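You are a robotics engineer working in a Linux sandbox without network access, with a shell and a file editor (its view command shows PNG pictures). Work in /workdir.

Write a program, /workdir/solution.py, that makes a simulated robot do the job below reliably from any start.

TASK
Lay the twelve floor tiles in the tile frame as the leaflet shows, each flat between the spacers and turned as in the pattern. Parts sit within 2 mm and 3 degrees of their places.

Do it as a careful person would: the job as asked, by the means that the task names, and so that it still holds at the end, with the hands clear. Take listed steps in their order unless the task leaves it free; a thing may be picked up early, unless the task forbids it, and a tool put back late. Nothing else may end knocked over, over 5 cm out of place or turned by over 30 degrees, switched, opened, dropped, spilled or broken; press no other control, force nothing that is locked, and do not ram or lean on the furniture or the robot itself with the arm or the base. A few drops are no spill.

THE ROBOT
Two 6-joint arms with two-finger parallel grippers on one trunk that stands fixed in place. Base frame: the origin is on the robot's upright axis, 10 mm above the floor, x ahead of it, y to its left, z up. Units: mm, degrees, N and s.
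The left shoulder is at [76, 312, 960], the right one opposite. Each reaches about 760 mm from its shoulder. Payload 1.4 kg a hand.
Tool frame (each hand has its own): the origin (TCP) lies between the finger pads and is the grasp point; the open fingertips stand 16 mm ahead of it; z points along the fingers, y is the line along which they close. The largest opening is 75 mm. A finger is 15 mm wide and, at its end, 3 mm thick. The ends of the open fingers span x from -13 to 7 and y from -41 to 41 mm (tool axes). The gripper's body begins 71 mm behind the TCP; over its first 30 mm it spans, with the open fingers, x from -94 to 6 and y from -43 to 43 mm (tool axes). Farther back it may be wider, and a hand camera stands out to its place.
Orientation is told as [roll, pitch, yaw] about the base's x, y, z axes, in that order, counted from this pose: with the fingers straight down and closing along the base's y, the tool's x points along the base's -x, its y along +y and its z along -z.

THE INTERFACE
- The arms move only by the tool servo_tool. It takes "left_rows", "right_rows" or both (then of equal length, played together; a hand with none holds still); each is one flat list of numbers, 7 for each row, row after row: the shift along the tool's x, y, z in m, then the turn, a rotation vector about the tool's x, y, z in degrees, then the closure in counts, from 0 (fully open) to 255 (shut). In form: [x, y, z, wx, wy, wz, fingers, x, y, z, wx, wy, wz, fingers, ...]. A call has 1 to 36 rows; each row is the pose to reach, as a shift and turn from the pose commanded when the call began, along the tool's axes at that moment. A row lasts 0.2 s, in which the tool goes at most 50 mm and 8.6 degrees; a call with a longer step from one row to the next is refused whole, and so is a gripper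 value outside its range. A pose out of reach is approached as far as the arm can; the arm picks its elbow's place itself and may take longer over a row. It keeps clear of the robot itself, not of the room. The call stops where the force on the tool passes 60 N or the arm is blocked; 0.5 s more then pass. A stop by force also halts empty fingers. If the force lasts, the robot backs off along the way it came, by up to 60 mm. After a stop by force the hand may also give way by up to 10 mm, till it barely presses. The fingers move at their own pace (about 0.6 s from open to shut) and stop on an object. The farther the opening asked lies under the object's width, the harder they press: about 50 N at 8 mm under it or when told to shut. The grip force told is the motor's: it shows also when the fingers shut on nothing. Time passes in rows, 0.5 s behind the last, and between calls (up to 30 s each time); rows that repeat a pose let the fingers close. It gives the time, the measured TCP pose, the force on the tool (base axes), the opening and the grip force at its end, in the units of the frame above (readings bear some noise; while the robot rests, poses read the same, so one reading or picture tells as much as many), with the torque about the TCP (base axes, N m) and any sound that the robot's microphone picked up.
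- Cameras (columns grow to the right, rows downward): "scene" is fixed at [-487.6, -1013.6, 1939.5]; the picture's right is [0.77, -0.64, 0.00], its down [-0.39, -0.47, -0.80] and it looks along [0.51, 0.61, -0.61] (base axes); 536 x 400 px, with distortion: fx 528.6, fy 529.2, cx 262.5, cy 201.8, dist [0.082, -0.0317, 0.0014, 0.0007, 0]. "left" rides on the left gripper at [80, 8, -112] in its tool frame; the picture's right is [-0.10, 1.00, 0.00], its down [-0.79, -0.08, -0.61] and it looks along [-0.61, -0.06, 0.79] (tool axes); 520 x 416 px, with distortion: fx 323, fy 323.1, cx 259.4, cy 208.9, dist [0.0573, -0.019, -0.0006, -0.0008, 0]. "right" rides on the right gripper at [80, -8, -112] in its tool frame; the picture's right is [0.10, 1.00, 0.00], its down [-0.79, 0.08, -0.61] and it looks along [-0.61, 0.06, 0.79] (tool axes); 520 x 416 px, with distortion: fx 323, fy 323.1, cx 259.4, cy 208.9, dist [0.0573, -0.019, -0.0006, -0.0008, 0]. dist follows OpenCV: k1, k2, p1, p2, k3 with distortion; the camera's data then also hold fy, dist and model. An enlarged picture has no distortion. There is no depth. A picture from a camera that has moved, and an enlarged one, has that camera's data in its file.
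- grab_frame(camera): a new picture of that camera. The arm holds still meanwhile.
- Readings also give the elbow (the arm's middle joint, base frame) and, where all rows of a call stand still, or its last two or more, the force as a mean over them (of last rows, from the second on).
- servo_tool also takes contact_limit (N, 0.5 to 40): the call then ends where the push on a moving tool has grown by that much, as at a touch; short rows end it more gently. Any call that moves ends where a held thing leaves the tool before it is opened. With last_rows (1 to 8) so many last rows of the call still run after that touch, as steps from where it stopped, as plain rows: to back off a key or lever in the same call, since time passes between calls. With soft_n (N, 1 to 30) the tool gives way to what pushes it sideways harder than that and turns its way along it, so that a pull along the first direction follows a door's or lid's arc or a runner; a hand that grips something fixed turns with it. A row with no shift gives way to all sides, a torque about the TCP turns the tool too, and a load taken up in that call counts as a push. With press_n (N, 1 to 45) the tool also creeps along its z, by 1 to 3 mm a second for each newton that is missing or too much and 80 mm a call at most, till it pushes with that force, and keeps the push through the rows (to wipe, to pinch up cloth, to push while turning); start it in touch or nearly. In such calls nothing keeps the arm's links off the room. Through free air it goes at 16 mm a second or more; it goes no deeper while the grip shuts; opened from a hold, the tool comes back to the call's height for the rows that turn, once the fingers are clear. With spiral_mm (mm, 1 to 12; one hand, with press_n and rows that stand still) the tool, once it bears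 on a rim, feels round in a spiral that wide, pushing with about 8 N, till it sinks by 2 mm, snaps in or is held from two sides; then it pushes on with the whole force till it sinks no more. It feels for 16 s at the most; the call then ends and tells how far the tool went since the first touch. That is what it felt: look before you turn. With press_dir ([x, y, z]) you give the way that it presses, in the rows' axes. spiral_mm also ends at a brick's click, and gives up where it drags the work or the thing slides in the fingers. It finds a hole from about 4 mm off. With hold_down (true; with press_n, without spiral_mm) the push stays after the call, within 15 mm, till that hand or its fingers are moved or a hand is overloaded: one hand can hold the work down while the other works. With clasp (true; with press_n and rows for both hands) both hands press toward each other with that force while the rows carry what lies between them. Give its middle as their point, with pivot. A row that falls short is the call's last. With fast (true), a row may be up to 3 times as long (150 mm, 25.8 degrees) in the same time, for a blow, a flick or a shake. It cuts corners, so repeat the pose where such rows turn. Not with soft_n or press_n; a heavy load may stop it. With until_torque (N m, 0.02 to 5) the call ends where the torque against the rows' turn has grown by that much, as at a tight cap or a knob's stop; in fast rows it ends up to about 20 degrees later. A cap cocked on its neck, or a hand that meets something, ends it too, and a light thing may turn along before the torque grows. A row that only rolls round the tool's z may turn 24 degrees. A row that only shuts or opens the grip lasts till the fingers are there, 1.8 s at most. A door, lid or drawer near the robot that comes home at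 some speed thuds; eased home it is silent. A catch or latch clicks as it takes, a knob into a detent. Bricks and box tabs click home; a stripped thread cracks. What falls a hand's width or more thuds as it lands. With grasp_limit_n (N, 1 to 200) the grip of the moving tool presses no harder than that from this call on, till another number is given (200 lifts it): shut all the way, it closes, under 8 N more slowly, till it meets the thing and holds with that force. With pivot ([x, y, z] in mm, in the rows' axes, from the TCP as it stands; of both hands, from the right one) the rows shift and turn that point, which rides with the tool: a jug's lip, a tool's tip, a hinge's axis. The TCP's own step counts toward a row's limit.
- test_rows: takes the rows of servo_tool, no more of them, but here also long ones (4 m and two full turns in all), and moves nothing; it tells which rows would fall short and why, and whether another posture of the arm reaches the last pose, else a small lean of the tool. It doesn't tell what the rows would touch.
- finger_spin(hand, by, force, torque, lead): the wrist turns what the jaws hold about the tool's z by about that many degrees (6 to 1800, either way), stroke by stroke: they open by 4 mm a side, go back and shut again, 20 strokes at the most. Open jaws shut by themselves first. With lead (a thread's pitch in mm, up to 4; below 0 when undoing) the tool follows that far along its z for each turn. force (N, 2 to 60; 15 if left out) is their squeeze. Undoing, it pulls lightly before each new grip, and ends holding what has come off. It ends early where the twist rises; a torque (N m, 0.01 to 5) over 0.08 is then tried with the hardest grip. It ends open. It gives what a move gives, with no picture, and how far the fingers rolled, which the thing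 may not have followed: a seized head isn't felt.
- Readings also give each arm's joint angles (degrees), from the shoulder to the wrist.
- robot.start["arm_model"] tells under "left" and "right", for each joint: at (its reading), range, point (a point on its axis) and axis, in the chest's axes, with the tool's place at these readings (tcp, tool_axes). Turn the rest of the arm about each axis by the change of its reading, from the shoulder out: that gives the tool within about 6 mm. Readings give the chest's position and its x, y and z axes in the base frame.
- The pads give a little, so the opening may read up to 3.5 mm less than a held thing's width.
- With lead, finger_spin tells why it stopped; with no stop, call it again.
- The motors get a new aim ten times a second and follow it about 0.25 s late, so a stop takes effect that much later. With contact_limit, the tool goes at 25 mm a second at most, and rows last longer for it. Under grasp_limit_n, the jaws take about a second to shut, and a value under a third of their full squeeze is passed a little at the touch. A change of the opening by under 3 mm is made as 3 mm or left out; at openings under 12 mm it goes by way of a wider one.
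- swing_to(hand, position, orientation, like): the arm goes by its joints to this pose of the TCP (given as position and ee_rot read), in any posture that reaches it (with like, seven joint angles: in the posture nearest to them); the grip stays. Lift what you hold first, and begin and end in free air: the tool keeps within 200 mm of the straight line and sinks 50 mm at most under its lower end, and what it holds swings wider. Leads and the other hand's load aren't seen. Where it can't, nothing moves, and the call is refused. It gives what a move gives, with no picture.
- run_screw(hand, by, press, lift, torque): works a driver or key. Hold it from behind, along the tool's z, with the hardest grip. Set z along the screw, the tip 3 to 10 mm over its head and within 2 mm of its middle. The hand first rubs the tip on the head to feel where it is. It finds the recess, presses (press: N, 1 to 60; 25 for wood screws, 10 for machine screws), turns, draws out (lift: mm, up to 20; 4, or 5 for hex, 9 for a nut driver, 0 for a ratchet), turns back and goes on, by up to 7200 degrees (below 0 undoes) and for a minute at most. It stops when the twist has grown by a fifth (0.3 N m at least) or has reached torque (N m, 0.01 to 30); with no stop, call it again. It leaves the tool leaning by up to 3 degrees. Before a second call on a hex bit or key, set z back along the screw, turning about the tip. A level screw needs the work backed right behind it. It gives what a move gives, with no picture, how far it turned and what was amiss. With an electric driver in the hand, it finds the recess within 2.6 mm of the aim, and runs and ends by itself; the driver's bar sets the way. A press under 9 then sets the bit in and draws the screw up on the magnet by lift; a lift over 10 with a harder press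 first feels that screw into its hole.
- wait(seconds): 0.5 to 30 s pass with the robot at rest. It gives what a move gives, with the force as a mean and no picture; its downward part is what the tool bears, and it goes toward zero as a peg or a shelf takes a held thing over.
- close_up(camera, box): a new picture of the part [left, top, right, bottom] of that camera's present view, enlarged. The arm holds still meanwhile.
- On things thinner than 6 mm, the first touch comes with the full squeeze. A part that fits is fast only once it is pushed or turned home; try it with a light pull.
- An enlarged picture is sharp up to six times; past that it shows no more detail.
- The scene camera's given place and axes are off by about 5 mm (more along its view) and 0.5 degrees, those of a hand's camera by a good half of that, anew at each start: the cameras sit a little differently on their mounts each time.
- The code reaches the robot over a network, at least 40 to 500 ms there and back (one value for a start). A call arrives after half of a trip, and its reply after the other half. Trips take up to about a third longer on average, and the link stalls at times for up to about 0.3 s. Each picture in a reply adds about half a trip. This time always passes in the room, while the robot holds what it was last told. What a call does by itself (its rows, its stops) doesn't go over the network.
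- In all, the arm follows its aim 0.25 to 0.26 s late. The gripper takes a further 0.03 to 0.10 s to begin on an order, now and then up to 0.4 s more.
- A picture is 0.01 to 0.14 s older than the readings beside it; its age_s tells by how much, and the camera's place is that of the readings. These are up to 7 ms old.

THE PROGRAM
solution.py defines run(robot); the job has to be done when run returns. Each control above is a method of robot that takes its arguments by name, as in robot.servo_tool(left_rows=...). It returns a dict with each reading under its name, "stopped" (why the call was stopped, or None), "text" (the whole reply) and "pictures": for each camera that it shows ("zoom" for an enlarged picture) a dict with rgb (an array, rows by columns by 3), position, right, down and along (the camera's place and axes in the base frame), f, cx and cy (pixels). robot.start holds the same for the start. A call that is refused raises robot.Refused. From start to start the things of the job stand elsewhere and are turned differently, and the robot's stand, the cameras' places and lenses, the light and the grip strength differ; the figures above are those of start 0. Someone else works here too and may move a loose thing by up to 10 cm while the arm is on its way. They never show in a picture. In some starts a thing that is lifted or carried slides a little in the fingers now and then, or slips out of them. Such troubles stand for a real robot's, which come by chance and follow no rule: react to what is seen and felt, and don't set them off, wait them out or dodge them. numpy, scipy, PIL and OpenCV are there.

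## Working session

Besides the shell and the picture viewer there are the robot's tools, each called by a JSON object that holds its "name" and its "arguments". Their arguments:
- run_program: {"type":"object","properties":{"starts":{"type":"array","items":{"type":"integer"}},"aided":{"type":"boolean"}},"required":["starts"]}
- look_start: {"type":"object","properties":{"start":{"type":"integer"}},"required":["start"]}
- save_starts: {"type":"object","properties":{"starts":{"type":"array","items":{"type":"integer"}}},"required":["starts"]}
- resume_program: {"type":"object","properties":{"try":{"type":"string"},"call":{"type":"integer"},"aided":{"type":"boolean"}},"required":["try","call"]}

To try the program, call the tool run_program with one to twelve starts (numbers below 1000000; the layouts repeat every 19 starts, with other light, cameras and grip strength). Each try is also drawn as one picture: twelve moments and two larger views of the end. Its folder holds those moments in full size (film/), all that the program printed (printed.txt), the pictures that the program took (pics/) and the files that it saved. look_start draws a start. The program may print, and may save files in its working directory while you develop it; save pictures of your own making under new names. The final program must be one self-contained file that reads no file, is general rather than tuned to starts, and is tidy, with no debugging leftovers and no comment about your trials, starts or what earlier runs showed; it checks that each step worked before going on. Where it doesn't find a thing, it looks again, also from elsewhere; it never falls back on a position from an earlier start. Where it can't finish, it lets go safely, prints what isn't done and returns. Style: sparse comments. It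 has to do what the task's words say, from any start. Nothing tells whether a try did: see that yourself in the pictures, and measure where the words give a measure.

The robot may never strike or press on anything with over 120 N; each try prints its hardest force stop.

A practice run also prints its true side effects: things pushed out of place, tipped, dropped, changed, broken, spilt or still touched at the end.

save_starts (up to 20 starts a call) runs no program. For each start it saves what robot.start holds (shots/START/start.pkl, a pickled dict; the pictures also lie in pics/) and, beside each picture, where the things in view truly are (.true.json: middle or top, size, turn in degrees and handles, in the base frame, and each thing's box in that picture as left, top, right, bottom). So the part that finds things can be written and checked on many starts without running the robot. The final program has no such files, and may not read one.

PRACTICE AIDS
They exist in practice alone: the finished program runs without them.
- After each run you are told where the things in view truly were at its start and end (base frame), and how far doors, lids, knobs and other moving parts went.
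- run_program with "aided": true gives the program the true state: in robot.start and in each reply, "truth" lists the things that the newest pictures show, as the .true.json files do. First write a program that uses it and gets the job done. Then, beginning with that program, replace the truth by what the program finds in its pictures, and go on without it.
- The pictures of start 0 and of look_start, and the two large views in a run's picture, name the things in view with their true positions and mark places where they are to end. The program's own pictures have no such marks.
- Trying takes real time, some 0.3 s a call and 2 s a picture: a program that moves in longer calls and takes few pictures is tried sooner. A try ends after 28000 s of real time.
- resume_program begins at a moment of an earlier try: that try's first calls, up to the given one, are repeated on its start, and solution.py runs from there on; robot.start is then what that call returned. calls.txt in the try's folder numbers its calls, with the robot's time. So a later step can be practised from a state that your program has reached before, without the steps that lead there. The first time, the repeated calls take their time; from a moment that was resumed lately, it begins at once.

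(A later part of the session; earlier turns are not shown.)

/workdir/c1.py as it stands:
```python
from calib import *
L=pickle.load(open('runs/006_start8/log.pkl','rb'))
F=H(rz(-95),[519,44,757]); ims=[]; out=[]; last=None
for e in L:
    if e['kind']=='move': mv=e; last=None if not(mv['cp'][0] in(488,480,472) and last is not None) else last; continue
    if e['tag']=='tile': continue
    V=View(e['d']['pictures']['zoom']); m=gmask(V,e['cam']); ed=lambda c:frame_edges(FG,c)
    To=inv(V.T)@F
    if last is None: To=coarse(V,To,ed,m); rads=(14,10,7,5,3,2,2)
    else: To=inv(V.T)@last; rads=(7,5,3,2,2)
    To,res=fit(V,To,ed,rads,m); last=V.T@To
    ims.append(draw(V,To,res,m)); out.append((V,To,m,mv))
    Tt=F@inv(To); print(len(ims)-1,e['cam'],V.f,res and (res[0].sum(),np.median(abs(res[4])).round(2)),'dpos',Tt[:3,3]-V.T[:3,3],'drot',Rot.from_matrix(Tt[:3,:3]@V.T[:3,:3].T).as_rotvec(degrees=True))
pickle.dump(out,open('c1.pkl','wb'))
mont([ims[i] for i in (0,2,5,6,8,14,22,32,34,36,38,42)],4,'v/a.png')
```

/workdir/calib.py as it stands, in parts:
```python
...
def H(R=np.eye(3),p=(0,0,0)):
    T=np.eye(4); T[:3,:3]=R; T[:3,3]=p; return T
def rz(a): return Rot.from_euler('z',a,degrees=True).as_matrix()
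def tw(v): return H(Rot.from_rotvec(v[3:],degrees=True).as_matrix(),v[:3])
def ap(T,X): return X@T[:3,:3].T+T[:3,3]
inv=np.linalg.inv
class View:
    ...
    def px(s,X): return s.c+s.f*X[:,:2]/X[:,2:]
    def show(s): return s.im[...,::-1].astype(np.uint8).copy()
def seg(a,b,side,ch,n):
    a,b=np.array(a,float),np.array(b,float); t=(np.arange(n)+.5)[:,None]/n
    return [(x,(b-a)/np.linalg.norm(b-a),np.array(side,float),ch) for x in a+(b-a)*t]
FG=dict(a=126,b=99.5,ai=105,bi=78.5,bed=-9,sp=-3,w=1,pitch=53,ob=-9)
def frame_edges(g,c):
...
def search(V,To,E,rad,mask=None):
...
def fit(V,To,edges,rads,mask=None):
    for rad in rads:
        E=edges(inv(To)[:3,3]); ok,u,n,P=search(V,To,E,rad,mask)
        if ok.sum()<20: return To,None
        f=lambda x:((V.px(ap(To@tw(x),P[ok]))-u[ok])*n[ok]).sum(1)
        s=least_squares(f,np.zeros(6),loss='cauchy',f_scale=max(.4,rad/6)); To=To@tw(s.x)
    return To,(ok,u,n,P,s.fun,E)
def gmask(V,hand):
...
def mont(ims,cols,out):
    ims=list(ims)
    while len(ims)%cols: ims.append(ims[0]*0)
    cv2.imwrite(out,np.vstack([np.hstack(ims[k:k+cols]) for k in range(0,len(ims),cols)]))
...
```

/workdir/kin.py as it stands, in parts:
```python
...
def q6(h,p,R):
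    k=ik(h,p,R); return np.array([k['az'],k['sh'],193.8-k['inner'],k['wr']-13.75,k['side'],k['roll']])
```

```bash
cd /workdir; cat >> calib.py <<'E'
TG=dict(h=24.4,bot=-16,hb=24.4,m=24.5,tb=14,ta=6.2,s1=-4.2,s2=-14.3,rc=24.5,r1=11.7,r2=28.4,r3=38.3,yb=20.2,ya=-17.7,yr=8.5,yc=24.5)
def arc(c,r,a0,a1,sg,ch,n):
    a=np.radians(a0+(a1-a0)*(np.arange(n)+.5)/n)
    return [(np.array([c[0]+r*np.cos(t),c[1]+r*np.sin(t),0]),np.array([-np.sin(t),np.cos(t),0]),sg*np.array([np.cos(t),np.sin(t),0]),ch) for t in a]
def part(a,b,t0,t1,side,ch,n):
    a,b=np.array(a,float),np.array(b,float); return seg(a+(b-a)*t0,a+(b-a)*t1,side,ch,n)
def tile_edges(g,kind,c):
    E=[]; m=g['m']; h=g['h']
    if kind=='blue':
        for s in(-1,1): E+=part((24.5,s*g['tb'],0),(g['ta'],0,0),.1,.9,(1,-s,0),'white',14)
        E+=seg((m,-11,0),(m,11,0),(-1,0,0),'white',10)
        E+=seg((g['s1'],-23,0),(g['s1'],23,0),(-1,0,0),'white',24)+seg((g['s2'],-23,0),(g['s2'],23,0),(1,0,0),'white',24)
    if kind=='red':
        c0=(g['rc'],g['rc'])
        E+=arc(c0,g['r1'],195,255,-1,'white',10)+arc(c0,g['r2'],188,262,1,'white',24)+arc(c0,g['r3'],186,264,-1,'white',30)
    if kind=='yellow':
        for s in(-1,1): E+=part((24.5,s*g['yb'],0),(g['ya'],0,0),.06,.93,(-.5,s,0),'r',26)
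        E+=arc((g['yc'],0),g['yr'],110,250,-1,'lum',14)
    for ax in(0,1):
        v=lambda u,w,z:(u,w,z) if ax==0 else (w,u,z)
        for s in(-1,1):
            if s*c[ax]>24.5: E+=seg(v(s*g['hb'],-22,g['bot']),v(s*g['hb'],22,g['bot']),v(-s,0,1),kind,20)
            elif not(kind=='yellow' and ax==0 and s==1):
                for e in seg(v(s*h,-22,0),v(s*h,22,0),v(-s,0,-1),kind,22):
                    x,y=e[0][:2]; r=np.hypot(x-24.5,y-24.5)
                    if kind=='blue' and (-16<x<-2.5 or (x>24 and abs(y)<16)) or kind=='red' and (r<14 or 26<r<40): continue
                    E.append(e)
    return E
E
cat > c3.py <<'E'
from calib import *
L=pickle.load(open('runs/006_start8/log.pkl','rb'))
tiles=[('blue',446,398,180),('red',445,480,-90),('blue',447,316,181),('yellow',528,413,91),('blue',527,481,92),('red',529,317,-89)]
obs=[];ims=[]
for e in L:
    if e['kind']=='move' or e['tag']!='tile': continue
    V=View(e['d']['pictures']['zoom']); m=gmask(V,'left'); im=V.show()
    if V.f<400: continue
    V.T=H(rz(-1.2)@V.T[:3,:3],V.T[:3,3]+[0,0,0])
    for k,x,y,a in tiles:
        To=inv(V.T)@H(rz(a),[x,y,764]); ed=lambda c:tile_edges(TG,k,c)
        for rad in(16,12,8):
            E=ed(inv(To)[:3,3]); ok,u,n,P=search(V,To,E,rad,m)
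            if ok.sum()<40: break
            s=least_squares(lambda x:((V.px(ap(To@tw(np.r_[x[:2],0,0,0,x[2]]),P[ok]))-u[ok])*n[ok]).sum(1),np.zeros(3),loss='cauchy',f_scale=3); To=To@tw(np.r_[s.x[:2],0,0,0,s.x[2]])
        else:
            To,res=fit(V,To,ed,(5,3,2),m)
            if res and res[0].mean()>.7:
                obs.append([V,To,m,k]); Tw=V.T@To; print(k,Tw[:3,3]-[x,y,764],Rot.from_matrix(Tw[:3,:3]@rz(-a)).as_rotvec(degrees=True),res[0].mean().round(2),np.median(abs(res[4])).round(2))
                for p,r in zip(V.px(ap(To,res[3][res[0]])),res[4]): cv2.circle(im,(int(round(p[0])),int(round(p[1]))),1,(0,255,0) if abs(r)<.5 else (255,0,255),-1)
    ims.append(im)
mont(ims,4,'v/a.png')
g=dict(TG); keys=[k for k in g if k not in('h',)]; K=len(keys)
for rad in (3,2,2):
    ob=[]
    for V,T,m,kind in obs:
        c=inv(T)[:3,3]; ok,u,n,P=search(V,T,tile_edges(g,kind,c),rad,m)
        dP=[(np.array([e[0] for e in tile_edges({**g,k:g[k]+.001},kind,c)])-P)*1000 for k in keys]
        ob.append((V,T,P[ok],u[ok],n[ok],np.array(dP)[:,ok]))
    f=lambda x:np.concatenate([((V.px(ap(T@tw(x[K+6*i:K+6+6*i]),P+np.tensordot(x[:K],dP,1)))-u)*n).sum(1) for i,(V,T,P,u,n,dP) in enumerate(ob)]+[x[:K]*.1])
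    s=least_squares(f,np.zeros(K+6*len(ob)),loss='cauchy',f_scale=.3,max_nfev=15)
    for i,k in enumerate(keys): g[k]+=s.x[i]
    for i,o in enumerate(obs): o[1]=o[1]@tw(s.x[K+6*i:K+6+6*i])
    print({k:round(float(v),2) for k,v in g.items()},len(s.fun),np.median(abs(s.fun)))
for V,T,m,k in obs: Tw=V.T@T; print(k,Tw[:3,3],Tw[:3,2]*57.3)
E
python3 c3.py
```

```text
blue [ 0.32  1.07 -5.58] [-0.19 -0.01  0.63] 1.0 0.19
red [-0.3   1.88 -3.7 ] [-0.39  0.32 -0.21] 0.84 0.1
yellow [ 2.78  1.96 -8.45] [ 1.1  -0.33  0.11] 1.0 0.12
blue [ 1.15  0.43 -4.09] [-0.03  0.02  0.73] 1.0 0.19
yellow [ 2.49  1.35 -5.21] [ 0.83 -0.74  0.07] 0.82 0.06
red [-0.54  2.65 -2.37] [0.37 0.91 0.19] 0.94 0.2
blue [ 0.81  3.69 -4.38] [0.32 1.19 0.  ] 1.0 0.15
yellow [ 1.55  0.32 -3.67] [ 1.08 -0.32  0.18] 1.0 0.21
red [ 2.26  1.63 -2.22] [0.05 0.49 0.1 ] 1.0 0.12
blue [-0.8   3.77 -2.45] [-0.84 -2.08  1.26] 0.85 0.14
blue [-0.    0.27 -1.54] [ 1.59 -0.75  0.98] 0.93 0.13
{'h': 24.4, 'bot': -15.65, 'hb': 24.46, 'm': 24.56, 'tb': 13.78, 'ta': 6.71, 's1': -3.67, 's2': -13.86, 'rc': 24.84, 'r1': 12.14, 'r2': 28.71, 'r3': 38.82, 'yb': 20.86, 'ya': -18.09, 'yr': 8.55, 'yc': 24.1} 1461 0.06665432508546379
{'h': 24.4, 'bot': -15.79, 'hb': 24.38, 'm': 24.53, 'tb': 13.79, 'ta': 6.72, 's1': -3.66, 's2': -13.84, 'rc': 24.83, 'r1': 12.14, 'r2': 28.7, 'r3': 38.81, 'yb': 20.86, 'ya': -18.09, 'yr': 8.55, 'yc': 24.1} 1461 0.06668059847674385
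{'h': 24.4, 'bot': -15.8, 'hb': 24.38, 'm': 24.53, 'tb': 13.79, 'ta': 6.72, 's1': -3.66, 's2': -13.84, 'rc': 24.83, 'r1': 12.14, 'r2': 28.7, 'r3': 38.81, 'yb': 20.86, 'ya': -18.09, 'yr': 8.55, 'yc': 24.1} 1462 0.06647009859517183
blue [445.66 399.17 760.49] [ 1.43 -0.06 57.28]
red [444.58 481.77 760.46] [ 0.73  0.16 57.3 ]
yellow [528.75 415.24 758.14] [ 0.96 -0.75 57.29]
blue [446.76 398.54 761.36] [ 1.02 -0.23 57.29]
yellow [529.04 414.57 760.16] [ 1.04 -0.47 57.29]
red [444.4  482.63 761.73] [ 1.19 -0.61 57.28]
blue [526.72 484.22 760.71] [ 1.54 -0.35 57.28]
yellow [529.14 413.68 761.3 ] [ 0.87 -0.12 57.29]
red [531.1  318.63 762.  ] [ 0.7  -0.27 57.3 ]
blue [445.65 401.56 761.51] [ 0.44 -0.07 57.3 ]
blue [446.45 398.45 762.49] [ 0.79 -1.1  57.28]
```

View /workdir/v/a.png

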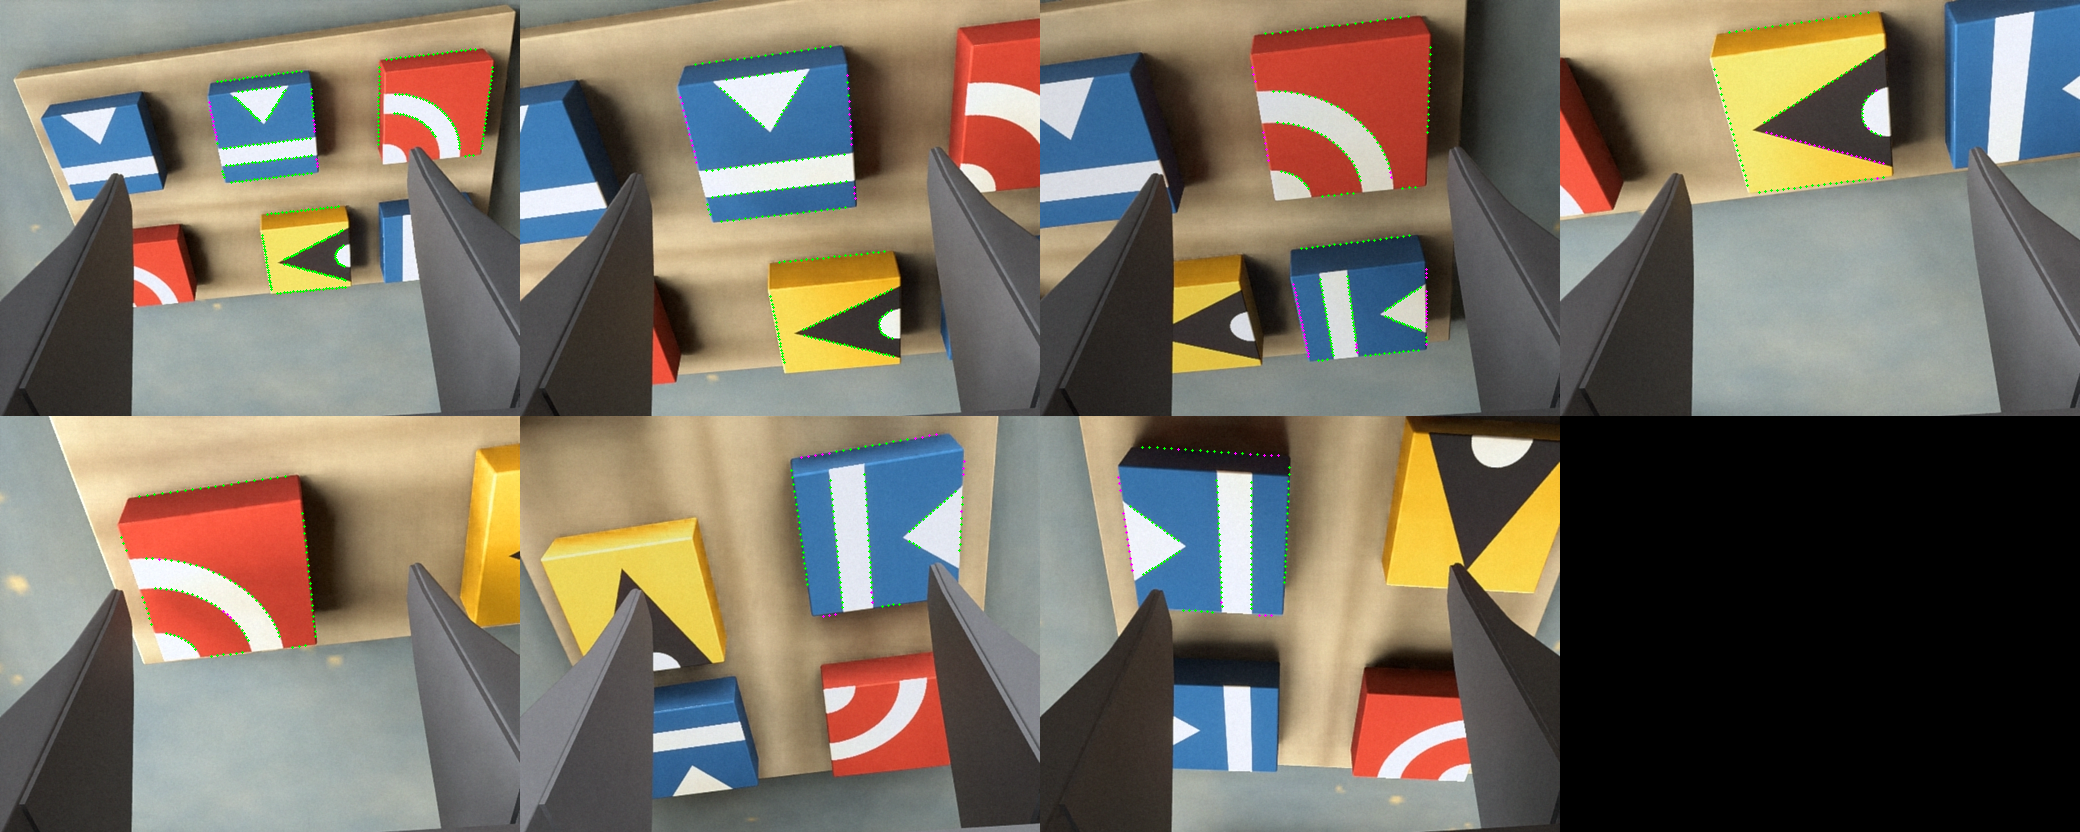

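```bash
cd /workdir; python3 - <<'E'
s=open('calib.py').read()
s=s.replace("FG=dict(a=126,b=99.5,ai=105,bi=78.5,bed=-9,sp=-3,w=1,pitch=53,ob=-9)","FG=dict(a=125.75,b=99.2,ai=104.9,bi=78.42,bed=-0.2,sp=-1,w=1,pitch=53,ob=-4.2)")
s=s.replace("TG=dict(h=24.4,bot=-16,hb=24.4,m=24.5,tb=14,ta=6.2,s1=-4.2,s2=-14.3,rc=24.5,r1=11.7,r2=28.4,r3=38.3,yb=20.2,ya=-17.7,yr=8.5,yc=24.5)","TG={'h': 24.4, 'bot': -15.8, 'hb': 24.38, 'm': 24.53, 'tb': 13.79, 'ta': 6.72, 's1': -3.66, 's2': -13.84, 'rc': 24.83, 'r1': 12.14, 'r2': 28.7, 'r3': 38.81, 'yb': 20.86, 'ya': -18.09, 'yr': 8.55, 'yc': 24.1}")
open('calib.py','w').write(s)
E
python3 c1.py; cat > c4.py <<'E'
from calib import *
import kin
out=pickle.load(open('c1.pkl','rb')); F=H(rz(-95),[519,44,757])
for V,To,m,mv in out:
    h=mv['h']; d=mv['d']; Tr=H(Rot.from_euler('xyz',d[h+'_ee_rot'],degrees=True).as_matrix()@kin.R0,d[h+'_position'])
    X=inv(Tr)@V.T; Tt=F@inv(To)@inv(X)
    qr=kin.q6(h,Tr[:3,3],Tr[:3,:3]); qt=kin.q6(h,Tt[:3,3],Tt[:3,:3])
    print(h[0],X[:3,3],qr,qt-qr,'tcp',Tt[:3,3]-Tr[:3,3])
E
python3 c4.py
```

```text
0 left 330.5 (np.int64(317), np.float64(0.17)) dpos [-1.51  0.    1.35] drot [ 0.03 -0.53 -1.14]
1 left 566.2 (np.int64(273), np.float64(0.17)) dpos [-0.73 -1.91  1.81] drot [ 0.29 -0.36 -1.06]
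2 left 330.5 (np.int64(261), np.float64(0.19)) dpos [0.47 1.95 0.11] drot [-0.03 -0.35 -1.13]
3 left 566.2 (np.int64(196), np.float64(0.2)) dpos [-0.08  1.51 -0.65] drot [ 0.08 -0.56 -1.14]
4 left 330.5 (np.int64(215), np.float64(0.16)) dpos [-0.72  0.77  0.37] drot [ 0.06 -0.39 -1.2 ]
5 left 566.2 (np.int64(111), np.float64(0.08)) dpos [-0.2   0.77  1.84] drot [ 0.07 -0.02 -1.21]
6 left 330.5 (np.int64(110), np.float64(0.12)) dpos [-0.91  1.5   0.92] drot [ 0.19 -0.41 -1.01]
7 left 566.2 (np.int64(83), np.float64(0.1)) dpos [-1.45  2.47 -0.17] drot [-0.29 -0.54 -0.94]
8 left 330.5 (np.int64(163), np.float64(0.11)) dpos [-1.05 -1.21  1.15] drot [ 0.03 -0.19 -1.37]
9 left 566.2 (np.int64(101), np.float64(0.15)) dpos [-2.02 -0.77  1.92] drot [-0.04 -0.57 -1.3 ]
10 left 330.5 (np.int64(157), np.float64(0.13)) dpos [-0.7   0.55  1.1 ] drot [-0.05  0.02 -1.08]
11 left 566.2 (np.int64(99), np.float64(0.14)) dpos [-1.67  1.25  1.43] drot [-0.32 -0.38 -1.12]
12 left 330.5 (np.int64(159), np.float64(0.14)) dpos [-0.02  1.39  0.96] drot [-0.06 -0.01 -1.14]
13 left 566.2 (np.int64(100), np.float64(0.16)) dpos [-1.09  2.27  1.44] drot [-0.29 -0.38 -1.02]
14 left 330.5 (np.int64(192), np.float64(0.14)) dpos [0.82 2.32 2.53] drot [-0.38 -0.89 -1.03]
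15 left 566.2 (np.int64(89), np.float64(0.14)) dpos [0.66 2.42 2.96] drot [-0.42 -1.05 -1.03]
16 left 330.5 (np.int64(194), np.float64(0.14)) dpos [0.79 2.31 2.55] drot [-0.38 -0.9  -1.02]
17 left 566.2 (np.int64(89), np.float64(0.15)) dpos [0.63 2.45 2.97] drot [-0.43 -1.06 -1.03]
18 left 330.5 (np.int64(178), np.float64(0.13)) dpos [0.81 2.63 2.43] drot [-0.42 -0.88 -0.97]
19 left 566.2 (np.int64(87), np.float64(0.11)) dpos [0.52 2.93 2.85] drot [-0.51 -1.07 -0.93]
20 left 330.5 (np.int64(98), np.float64(0.07)) dpos [  2.3  -20.14  23.44] drot [ 7.57 -0.59 -1.64]
21 left 566.2 (np.int64(93), np.float64(0.06)) dpos [ -1.52 -19.7   25.57] drot [ 7.72 -0.52 -1.66]
22 left 426.8 (np.int64(120), np.float64(0.12)) dpos [-6.15 -9.77 22.3 ] drot [ 5.48 -1.28 -1.12]
23 left 426.8 (np.int64(112), np.float64(0.07)) dpos [ -5.22 -19.95  26.25] drot [ 7.98 -0.8  -1.46]
24 left 426.8 (np.int64(113), np.float64(0.09)) dpos [ -4.6  -22.66  31.13] drot [ 8.91 -0.79 -1.5 ]
25 left 426.8 (np.int64(111), np.float64(0.06)) dpos [ -4.09 -19.66  31.05] drot [ 8.84 -0.75 -1.27]
26 left 426.8 (np.int64(112), np.float64(0.09)) dpos [ -0.63 -22.67  28.36] drot [ 8.28 -0.18 -1.63]
27 left 426.8 (np.int64(112), np.float64(0.06)) dpos [ -2.   -21.21  30.23] drot [ 8.84 -0.54 -1.35]
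28 left 426.8 (np.int64(110), np.float64(0.1)) dpos [ -5.62 -19.18  32.55] drot [ 9.1  -1.07 -1.14]
29 left 426.8 (np.int64(131), np.float64(0.08)) dpos [ -3.18 -21.33  30.86] drot [ 8.81 -0.73 -1.35]
30 left 426.8 (np.int64(123), np.float64(0.12)) dpos [ -7.28 -11.43  24.65] drot [ 5.89 -1.42 -0.98]
31 left 426.8 (np.int64(117), np.float64(0.07)) dpos [ -5.58 -21.99  28.29] drot [ 8.19 -0.94 -1.41]
32 right 330.5 (np.int64(315), np.float64(0.14)) dpos [-0.66 -6.5  -1.92] drot [-0.39 -0.81  2.81]
33 right 566.2 (np.int64(247), np.float64(0.08)) dpos [ 0.01 -6.81 -1.55] drot [-0.36 -0.67  2.81]
34 right 330.5 (np.int64(238), np.float64(0.13)) dpos [ 0.82 -7.16 -2.73] drot [-0.53 -0.75  2.73]
35 right 566.2 (np.int64(181), np.float64(0.09)) dpos [ 1.24 -7.18 -2.27] drot [-0.59 -0.56  2.7 ]
36 right 330.5 (np.int64(151), np.float64(0.11)) dpos [-0.57 -6.85 -2.03] drot [-0.41 -0.17  2.81]
37 right 566.2 (np.int64(105), np.float64(0.15)) dpos [-0.22 -5.86 -1.64] drot [-0.84 -0.04  2.85]
38 right 330.5 (np.int64(141), np.float64(0.13)) dpos [ 8.87 -0.84 -1.02] drot [-0.6  -0.4   2.59]
39 right 566.2 (np.int64(99), np.float64(0.11)) dpos [ 8.33 -1.33 -2.33] drot [-0.27 -0.56  2.53]
40 right 330.5 (np.int64(230), np.float64(0.11)) dpos [ 0.69 -7.22 -2.2 ] drot [-1.42 -0.27  3.05]
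41 right 566.2 (np.int64(132), np.float64(0.08)) dpos [ 0.75 -7.07 -2.22] drot [-1.44 -0.23  3.  ]
42 right 330.5 (np.int64(173), np.float64(0.08)) dpos [ 0.54 -6.78 -1.05] drot [-1.5  -0.32  2.75]
43 right 566.2 (np.int64(98), np.float64(0.07)) dpos [ 0.76 -6.96 -0.78] drot [-1.5  -0.19  2.79]
l [  79.08    8.88 -111.89] [-27.59  36.49  73.77  69.29  -0.53  27.2 ] [-0.43 -0.42  0.11 -0.15  0.27 -0.71] tcp [-0.7  -1.53  2.09]
l [  79.08    8.88 -111.89] [-27.59  36.49  73.77  69.29  -0.53  27.2 ] [-0.61  0.11 -0.76  0.47  0.42 -0.46] tcp [-0.24 -2.82  2.25]
l [  79.03    8.6  -112.21] [-30.79  56.9   53.53  69.04  -0.59  30.69] [-0.05 -0.1  -0.01 -0.19  0.14 -1.09] tcp [0.92 0.33 0.6 ]
l [  79.03    8.6  -112.21] [-30.79  56.9   53.53  69.04  -0.59  30.69] [-0.15 -0.27  0.39 -0.55  0.34 -1.  ] tcp [0.8  0.07 0.12]
l [  79.13    8.92 -111.93] [-27.43  63.5   49.23  67.25  -0.41  22.83] [-0.26 -0.39  0.5  -0.42  0.22 -0.94] tcp [-0.32 -0.75  0.88]
l [  79.13    8.92 -111.93] [-27.43  63.5   49.23  67.25  -0.41  22.83] [-0.22  0.02 -0.46  0.46  0.07 -0.99] tcp [-0.52 -0.73  1.84]
l [  78.77    8.78 -111.98] [-28.82  52.87  73.99  54.77  -0.39 -65.38] [-0.03 -0.98  1.77 -1.05  0.38 -0.97] tcp [-1.46  2.18  0.55]
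l [  78.77    8.78 -111.98] [-28.82  52.87  73.99  54.77  -0.39 -65.38] [ 0.09 -1.33  2.45 -1.73  0.02 -1.04] tcp [-1.67  2.18  0.06]
l [  79.12    9.   -112.25] [ -27.53   52.14   73.9    55.17   -0.37 -107.18] [-0.07 -0.87  1.45 -0.73  0.14 -1.3 ] tcp [-1.84  0.4   0.91]
l [  79.12    9.   -112.25] [ -27.53   52.14   73.9    55.17   -0.37 -107.18] [-0.1  -1.29  2.17 -1.39  0.25 -1.2 ] tcp [-2.02  0.62  1.32]
l [  79.51   10.49 -111.99] [ -27.75   49.82   77.07   54.86   -0.28 -116.17] [ 0.18 -0.75  1.1  -0.35 -0.01 -1.26] tcp [-1.42  1.85  1.15]
l [  79.49   10.85 -112.1 ] [ -27.75   49.82   77.07   54.86   -0.28 -116.17] [ 0.21 -1.25  2.07 -1.29 -0.07 -1.33] tcp [-1.64  2.07  1.14]
l [  78.9     8.68 -112.22] [ -27.81   49.86   77.18   54.62   -0.3  -117.11] [ 0.32 -0.72  1.09 -0.4  -0.01 -1.46] tcp [-0.73  2.72  0.98]
l [  78.9     8.68 -112.22] [ -27.81   49.86   77.18   54.62   -0.3  -117.11] [ 0.35 -1.19  1.95 -1.23 -0.05 -1.37] tcp [-1.01  3.    1.15]
l [  78.77    9.22 -111.94] [ -27.79   50.51   73.25   62.4   -12.17 -117.35] [ 0.43 -1.11  1.69 -1.24  0.22 -1.47] tcp [1.3 3.3 1.5]
l [  78.77    9.22 -111.94] [ -27.79   50.51   73.25   62.4   -12.17 -117.35] [ 0.42 -1.28  1.95 -1.49  0.26 -1.47] tcp [1.4  3.35 1.71]
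l [  78.82    9.14 -111.96] [ -27.81   50.52   73.24   62.4   -12.17 -117.33] [ 0.42 -1.12  1.71 -1.26  0.23 -1.46] tcp [1.29 3.29 1.5 ]
l [  78.82    9.14 -111.96] [ -27.81   50.52   73.24   62.4   -12.17 -117.33] [ 0.43 -1.29  1.97 -1.51  0.25 -1.47] tcp [1.38 3.36 1.72]
l [  78.94    8.78 -111.79] [ -27.86   50.63   72.85   62.9   -12.18 -117.33] [ 0.46 -1.14  1.75 -1.29  0.19 -1.45] tcp [1.31 3.48 1.44]
l [  78.94    8.78 -111.79] [ -27.86   50.63   72.85   62.9   -12.18 -117.33] [ 0.47 -1.36  2.11 -1.63  0.19 -1.41] tcp [1.35 3.57 1.66]
l [  78.91    8.86 -112.08] [-25.92  44.59  84.29  40.91   7.55 -77.37] [-2.68  2.1  -5.66  6.5   7.07 -0.04] tcp [ 1.77 -3.96 15.2 ]
l [  79.      8.84 -112.08] [-25.92  44.59  84.29  40.91   7.55 -77.37] [-2.87  1.2  -4.48  6.39  7.19  0.13] tcp [-2.2  -3.19 17.17]
l [  79.02    8.64 -112.14] [-26.21  44.66  84.2   40.94   7.71 -76.6 ] [-1.93 -1.15 -0.4   2.9   5.51 -0.11] tcp [-4.71  1.79 16.13]
l [  78.94    9.2  -112.13] [-25.72  44.62  84.25  40.93   7.71 -76.59] [-3.14  0.58 -3.31  5.8   7.63  0.54] tcp [-5.1  -2.88 17.64]
l [  78.79    8.8  -112.01] [-24.79  44.03  84.45  40.84   7.74 -77.48] [-3.46  0.77 -4.36  7.01  8.53  0.64] tcp [-4.5  -3.59 21.69]
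l [  78.85    9.07 -112.15] [-25.15  44.08  84.43  40.81   7.76 -77.43] [-3.07  0.69 -4.25  6.97  8.42  0.49] tcp [-3.83 -0.69 21.67]
l [  79.02    9.   -112.07] [-24.93  44.25  81.11  41.81   7.77 -77.43] [-3.12  1.87 -6.1   7.77  7.63  0.02] tcp [-2.06 -5.24 19.19]
l [  78.99    8.87 -112.03] [-25.11  44.08  83.31  41.11   7.75 -77.43] [-3.1   1.41 -5.38  7.53  8.32  0.35] tcp [-2.29 -2.36 20.71]
l [  79.      8.95 -112.01] [-25.16  43.38  86.84  39.32   7.73 -77.29] [-3.17  0.2  -3.57  6.66  8.82  0.69] tcp [-4.52  0.33 22.94]
l [  79.31    8.69 -112.09] [-25.06  43.54  84.57  39.99   7.77 -77.31] [-3.21  1.01 -4.8   7.17  8.4   0.37] tcp [-3.1  -2.61 21.29]
l [  78.89    8.73 -112.29] [-25.54  42.68  84.35  42.84   7.72 -76.97] [-2.22 -1.2  -0.65  3.27  6.02  0.25] tcp [-5.35  1.05 18.11]
l [  78.68    9.22 -111.86] [-25.27  42.84  84.26  41.25   7.79 -76.98] [-3.42  0.63 -3.75  6.13  7.95  0.61] tcp [-5.12 -4.65 19.42]
r [  81.59   -7.52 -110.96] [ 32.75  43.65  61.25  74.71   0.32 -32.25] [ 0.14 -0.67  1.21 -1.01 -0.73  2.68] tcp [ 0.36 -3.22 -0.84]
r [  81.59   -7.52 -110.96] [ 32.75  43.65  61.25  74.71   0.32 -32.25] [ 0.05 -0.48  0.87 -0.75 -0.64  2.77] tcp [ 0.76 -3.47 -0.66]
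r [  83.2    -8.28 -113.22] [ 36.26  70.39  24.63  83.43   0.33 -35.95] [-0.03 -1.31  2.89 -1.87 -0.79  2.78] tcp [ 1.67 -4.11 -1.73]
r [  83.4    -8.38 -113.32] [ 36.26  70.39  24.63  83.43   0.33 -35.95] [-0.07 -0.61  1.48 -0.98 -0.73  2.79] tcp [ 1.74 -4.29 -1.56]
r [  81.71   -7.5  -111.09] [ 30.11  67.91  43.06  70.55   0.18 -35.4 ] [ 0.02 -0.2   0.77 -0.52 -0.51  2.78] tcp [-0.25 -3.76 -1.79]
r [  81.71   -7.5  -111.09] [ 30.11  67.91  43.06  70.55   0.18 -35.4 ] [ 0.13  0.48 -0.59  0.49 -0.83  2.69] tcp [-0.14 -3.57 -1.58]
r [  81.74   -7.45 -111.55] [36.52 65.89 47.04 68.76  0.28 47.57] [-0.2   1.03 -1.48  0.49 -0.8   2.76] tcp [ 6.03 -2.18 -1.89]
r [  81.74   -7.45 -111.55] [36.52 65.89 47.04 68.76  0.28 47.57] [-0.23  0.52 -0.36 -0.45 -0.62  2.75] tcp [ 5.89 -1.99 -2.74]
r [  81.48   -6.12 -110.94] [ 36.06  63.29  51.96  48.91  -9.98 -19.69] [ 0.13 -0.29  1.2  -0.86 -0.46  3.22] tcp [-0.57 -3.46 -2.45]
r [  81.46   -5.92 -110.85] [ 36.06  63.29  51.96  48.91  -9.98 -19.69] [ 0.13 -0.2   1.05 -0.75 -0.47  3.17] tcp [-0.51 -3.44 -2.54]
r [  81.65   -7.75 -110.97] [ 30.04  63.63  50.46  43.68 -10.21 -14.75] [ 0.09 -0.48  1.31 -0.9  -0.34  3.06] tcp [-0.58 -3.01 -1.22]
r [  81.65   -7.75 -110.97] [ 30.04  63.63  50.46  43.68 -10.21 -14.75] [ 0.06 -0.34  1.   -0.64 -0.25  3.11] tcp [-0.54 -3.11 -1.21]
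```

```bash
mkdir -p /workdir/src; cd /workdir/src; cat > a_geom.py <<'E'
"""Lays twelve floor tiles in their frame, row by row, guided by the hand cameras."""
import itertools

import cv2
import numpy as np
from numpy.linalg import inv, norm
from scipy.ndimage import gaussian_filter1d
from scipy.spatial.transform import Rotation

RAD = np.pi / 180


# ---------------------------------------------------------------- poses

def rx(a):
    c, s = np.cos(a * RAD), np.sin(a * RAD)
    return np.array([[1, 0, 0], [0, c, -s], [0, s, c]])


def ry(a):
    c, s = np.cos(a * RAD), np.sin(a * RAD)
    return np.array([[c, 0, s], [0, 1, 0], [-s, 0, c]])


def rz(a):
    c, s = np.cos(a * RAD), np.sin(a * RAD)
    return np.array([[c, -s, 0], [s, c, 0], [0, 0, 1]])


def pose(p=(0, 0, 0), rot=np.eye(3)):
    T = np.eye(4)
    T[:3, :3], T[:3, 3] = rot, p
    return T


def rotvec(rot):
    return Rotation.from_matrix(rot).as_rotvec(degrees=True)


def turn(v):
    return Rotation.from_rotvec(v, degrees=True).as_matrix()


def moved(T, v):
    """T shifted by v[:3] and turned about its own origin by v[3:], both in outer axes."""
    return pose(T[:3, 3] + v[:3], turn(v[3:]) @ T[:3, :3])


def gap(A, B):
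    """The step v with moved(B, v) == A."""
    return np.r_[A[:3, 3] - B[:3, 3], rotvec(A[:3, :3] @ B[:3, :3].T)]


def raised(T, dz):
    return pose(T[:3, 3] + (0, 0, dz), T[:3, :3])


def apply(T, points):
    return np.asarray(points, float) @ T[:3, :3].T + T[:3, 3]


def yaw_of(T):
    return np.arctan2(T[1, 0] - T[0, 1], T[0, 0] + T[1, 1]) / RAD


def tilt_of(T):
    return np.arccos(np.clip(T[2, 2], -1, 1)) / RAD


def wrap(a, period=360):
    return (a + period / 2) % period - period / 2


# ---------------------------------------------------------------- the arms

DOWN = np.diag([-1.0, 1, -1])
SIDES = {"left": 1, "right": -1}
UPPER, FORE, FORE_BEND, WRIST = 264.0, 252.24, 13.76, 74.0
WRIST_TO_TCP = np.array([44.0, 0, 166.3])


def facing(yaw, lean=0.0):
    return rz(yaw) @ ry(-lean) @ DOWN


def forward(side, q):
    lean = 180 - q[1] - q[2] - q[3]
    angles = np.array([q[1], q[1] + q[2] - FORE_BEND, 180 - lean]) * RAD
    links = np.array([UPPER, FORE, WRIST])
    rot = rz(q[0]) @ ry(-lean) @ rx(q[4]) @ rz(q[5]) @ DOWN
    wrist = rz(q[0]) @ (20 + links @ np.sin(angles), 0, links @ np.cos(angles))
    return pose(wrist + (60, 300 * side, 960) + rot @ WRIST_TO_TCP, rot)


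def joints(side, T):
    """Joint angles for a tool pose; the elbow angle is least where the arm is stretched."""
    w = T[:3, 3] - T[:3, :3] @ WRIST_TO_TCP - (60, 300 * side, 960)
    az = np.arctan2(w[1], w[0]) / RAD
    rot = rz(-az) @ T[:3, :3] @ DOWN
    lean = np.arctan2(-rot[0, 2], rot[2, 2]) / RAD
    r = np.hypot(w[0], w[1]) - 20 - WRIST * np.sin(lean * RAD)
    z = w[2] + WRIST * np.cos(lean * RAD)
    bend = np.arccos(np.clip((r * r + z * z - UPPER ** 2 - FORE ** 2) / (2 * UPPER * FORE), -1, 1))
    shoulder = (np.arctan2(r, z) - np.arctan2(FORE * np.sin(bend), UPPER + FORE * np.cos(bend))) / RAD
    elbow = bend / RAD + FORE_BEND
    return np.array([az, shoulder, elbow, 180 - lean - shoulder - elbow,
                     np.arcsin(-rot[1, 2]) / RAD, np.arctan2(rot[1, 0], rot[1, 1]) / RAD])


def jacobian(side, q, point=np.eye(4)):
    T = forward(side, q) @ point
    return np.array([gap(forward(side, q + d) @ point, T) for d in np.eye(6) * 0.01]).T * 100

E
cat > t_kin.py <<'E'
exec(open('a_geom.py').read())
import pickle
np.set_printoptions(precision=3,suppress=True,linewidth=200)
D=[]
for f in ('005','006'):
  for e in pickle.load(open(f'../runs/{f}_start8/log.pkl','rb')):
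    if e['kind']!='move': continue
    d=e['d']; h=e['h']; s=SIDES[h]; j=d[h+'_joint angles']
    q=np.array([-s*j[0],j[1],j[3],j[4],s*(j[5]-90),s*j[6]])
    T=pose(d[h+'_position'],Rotation.from_euler('xyz',d[h+'_ee_rot'],degrees=True).as_matrix()@DOWN)
    D.append(np.r_[gap(T,forward(s,q)),joints(s,forward(s,q))-q])
D=np.array(D); print(D.mean(0),D.std(0),abs(D).max(0),sep='\n')
E
python3 t_kin.py
```

```text
[-0.031 -0.063  0.025 -0.024  0.008 -0.006  0.     0.    -0.     0.     0.    -0.   ]
[0.262 0.268 0.285 0.05  0.058 0.05  0.    0.    0.    0.    0.    0.   ]
[0.565 0.72  0.685 0.131 0.147 0.108 0.    0.    0.    0.    0.    0.   ]
```

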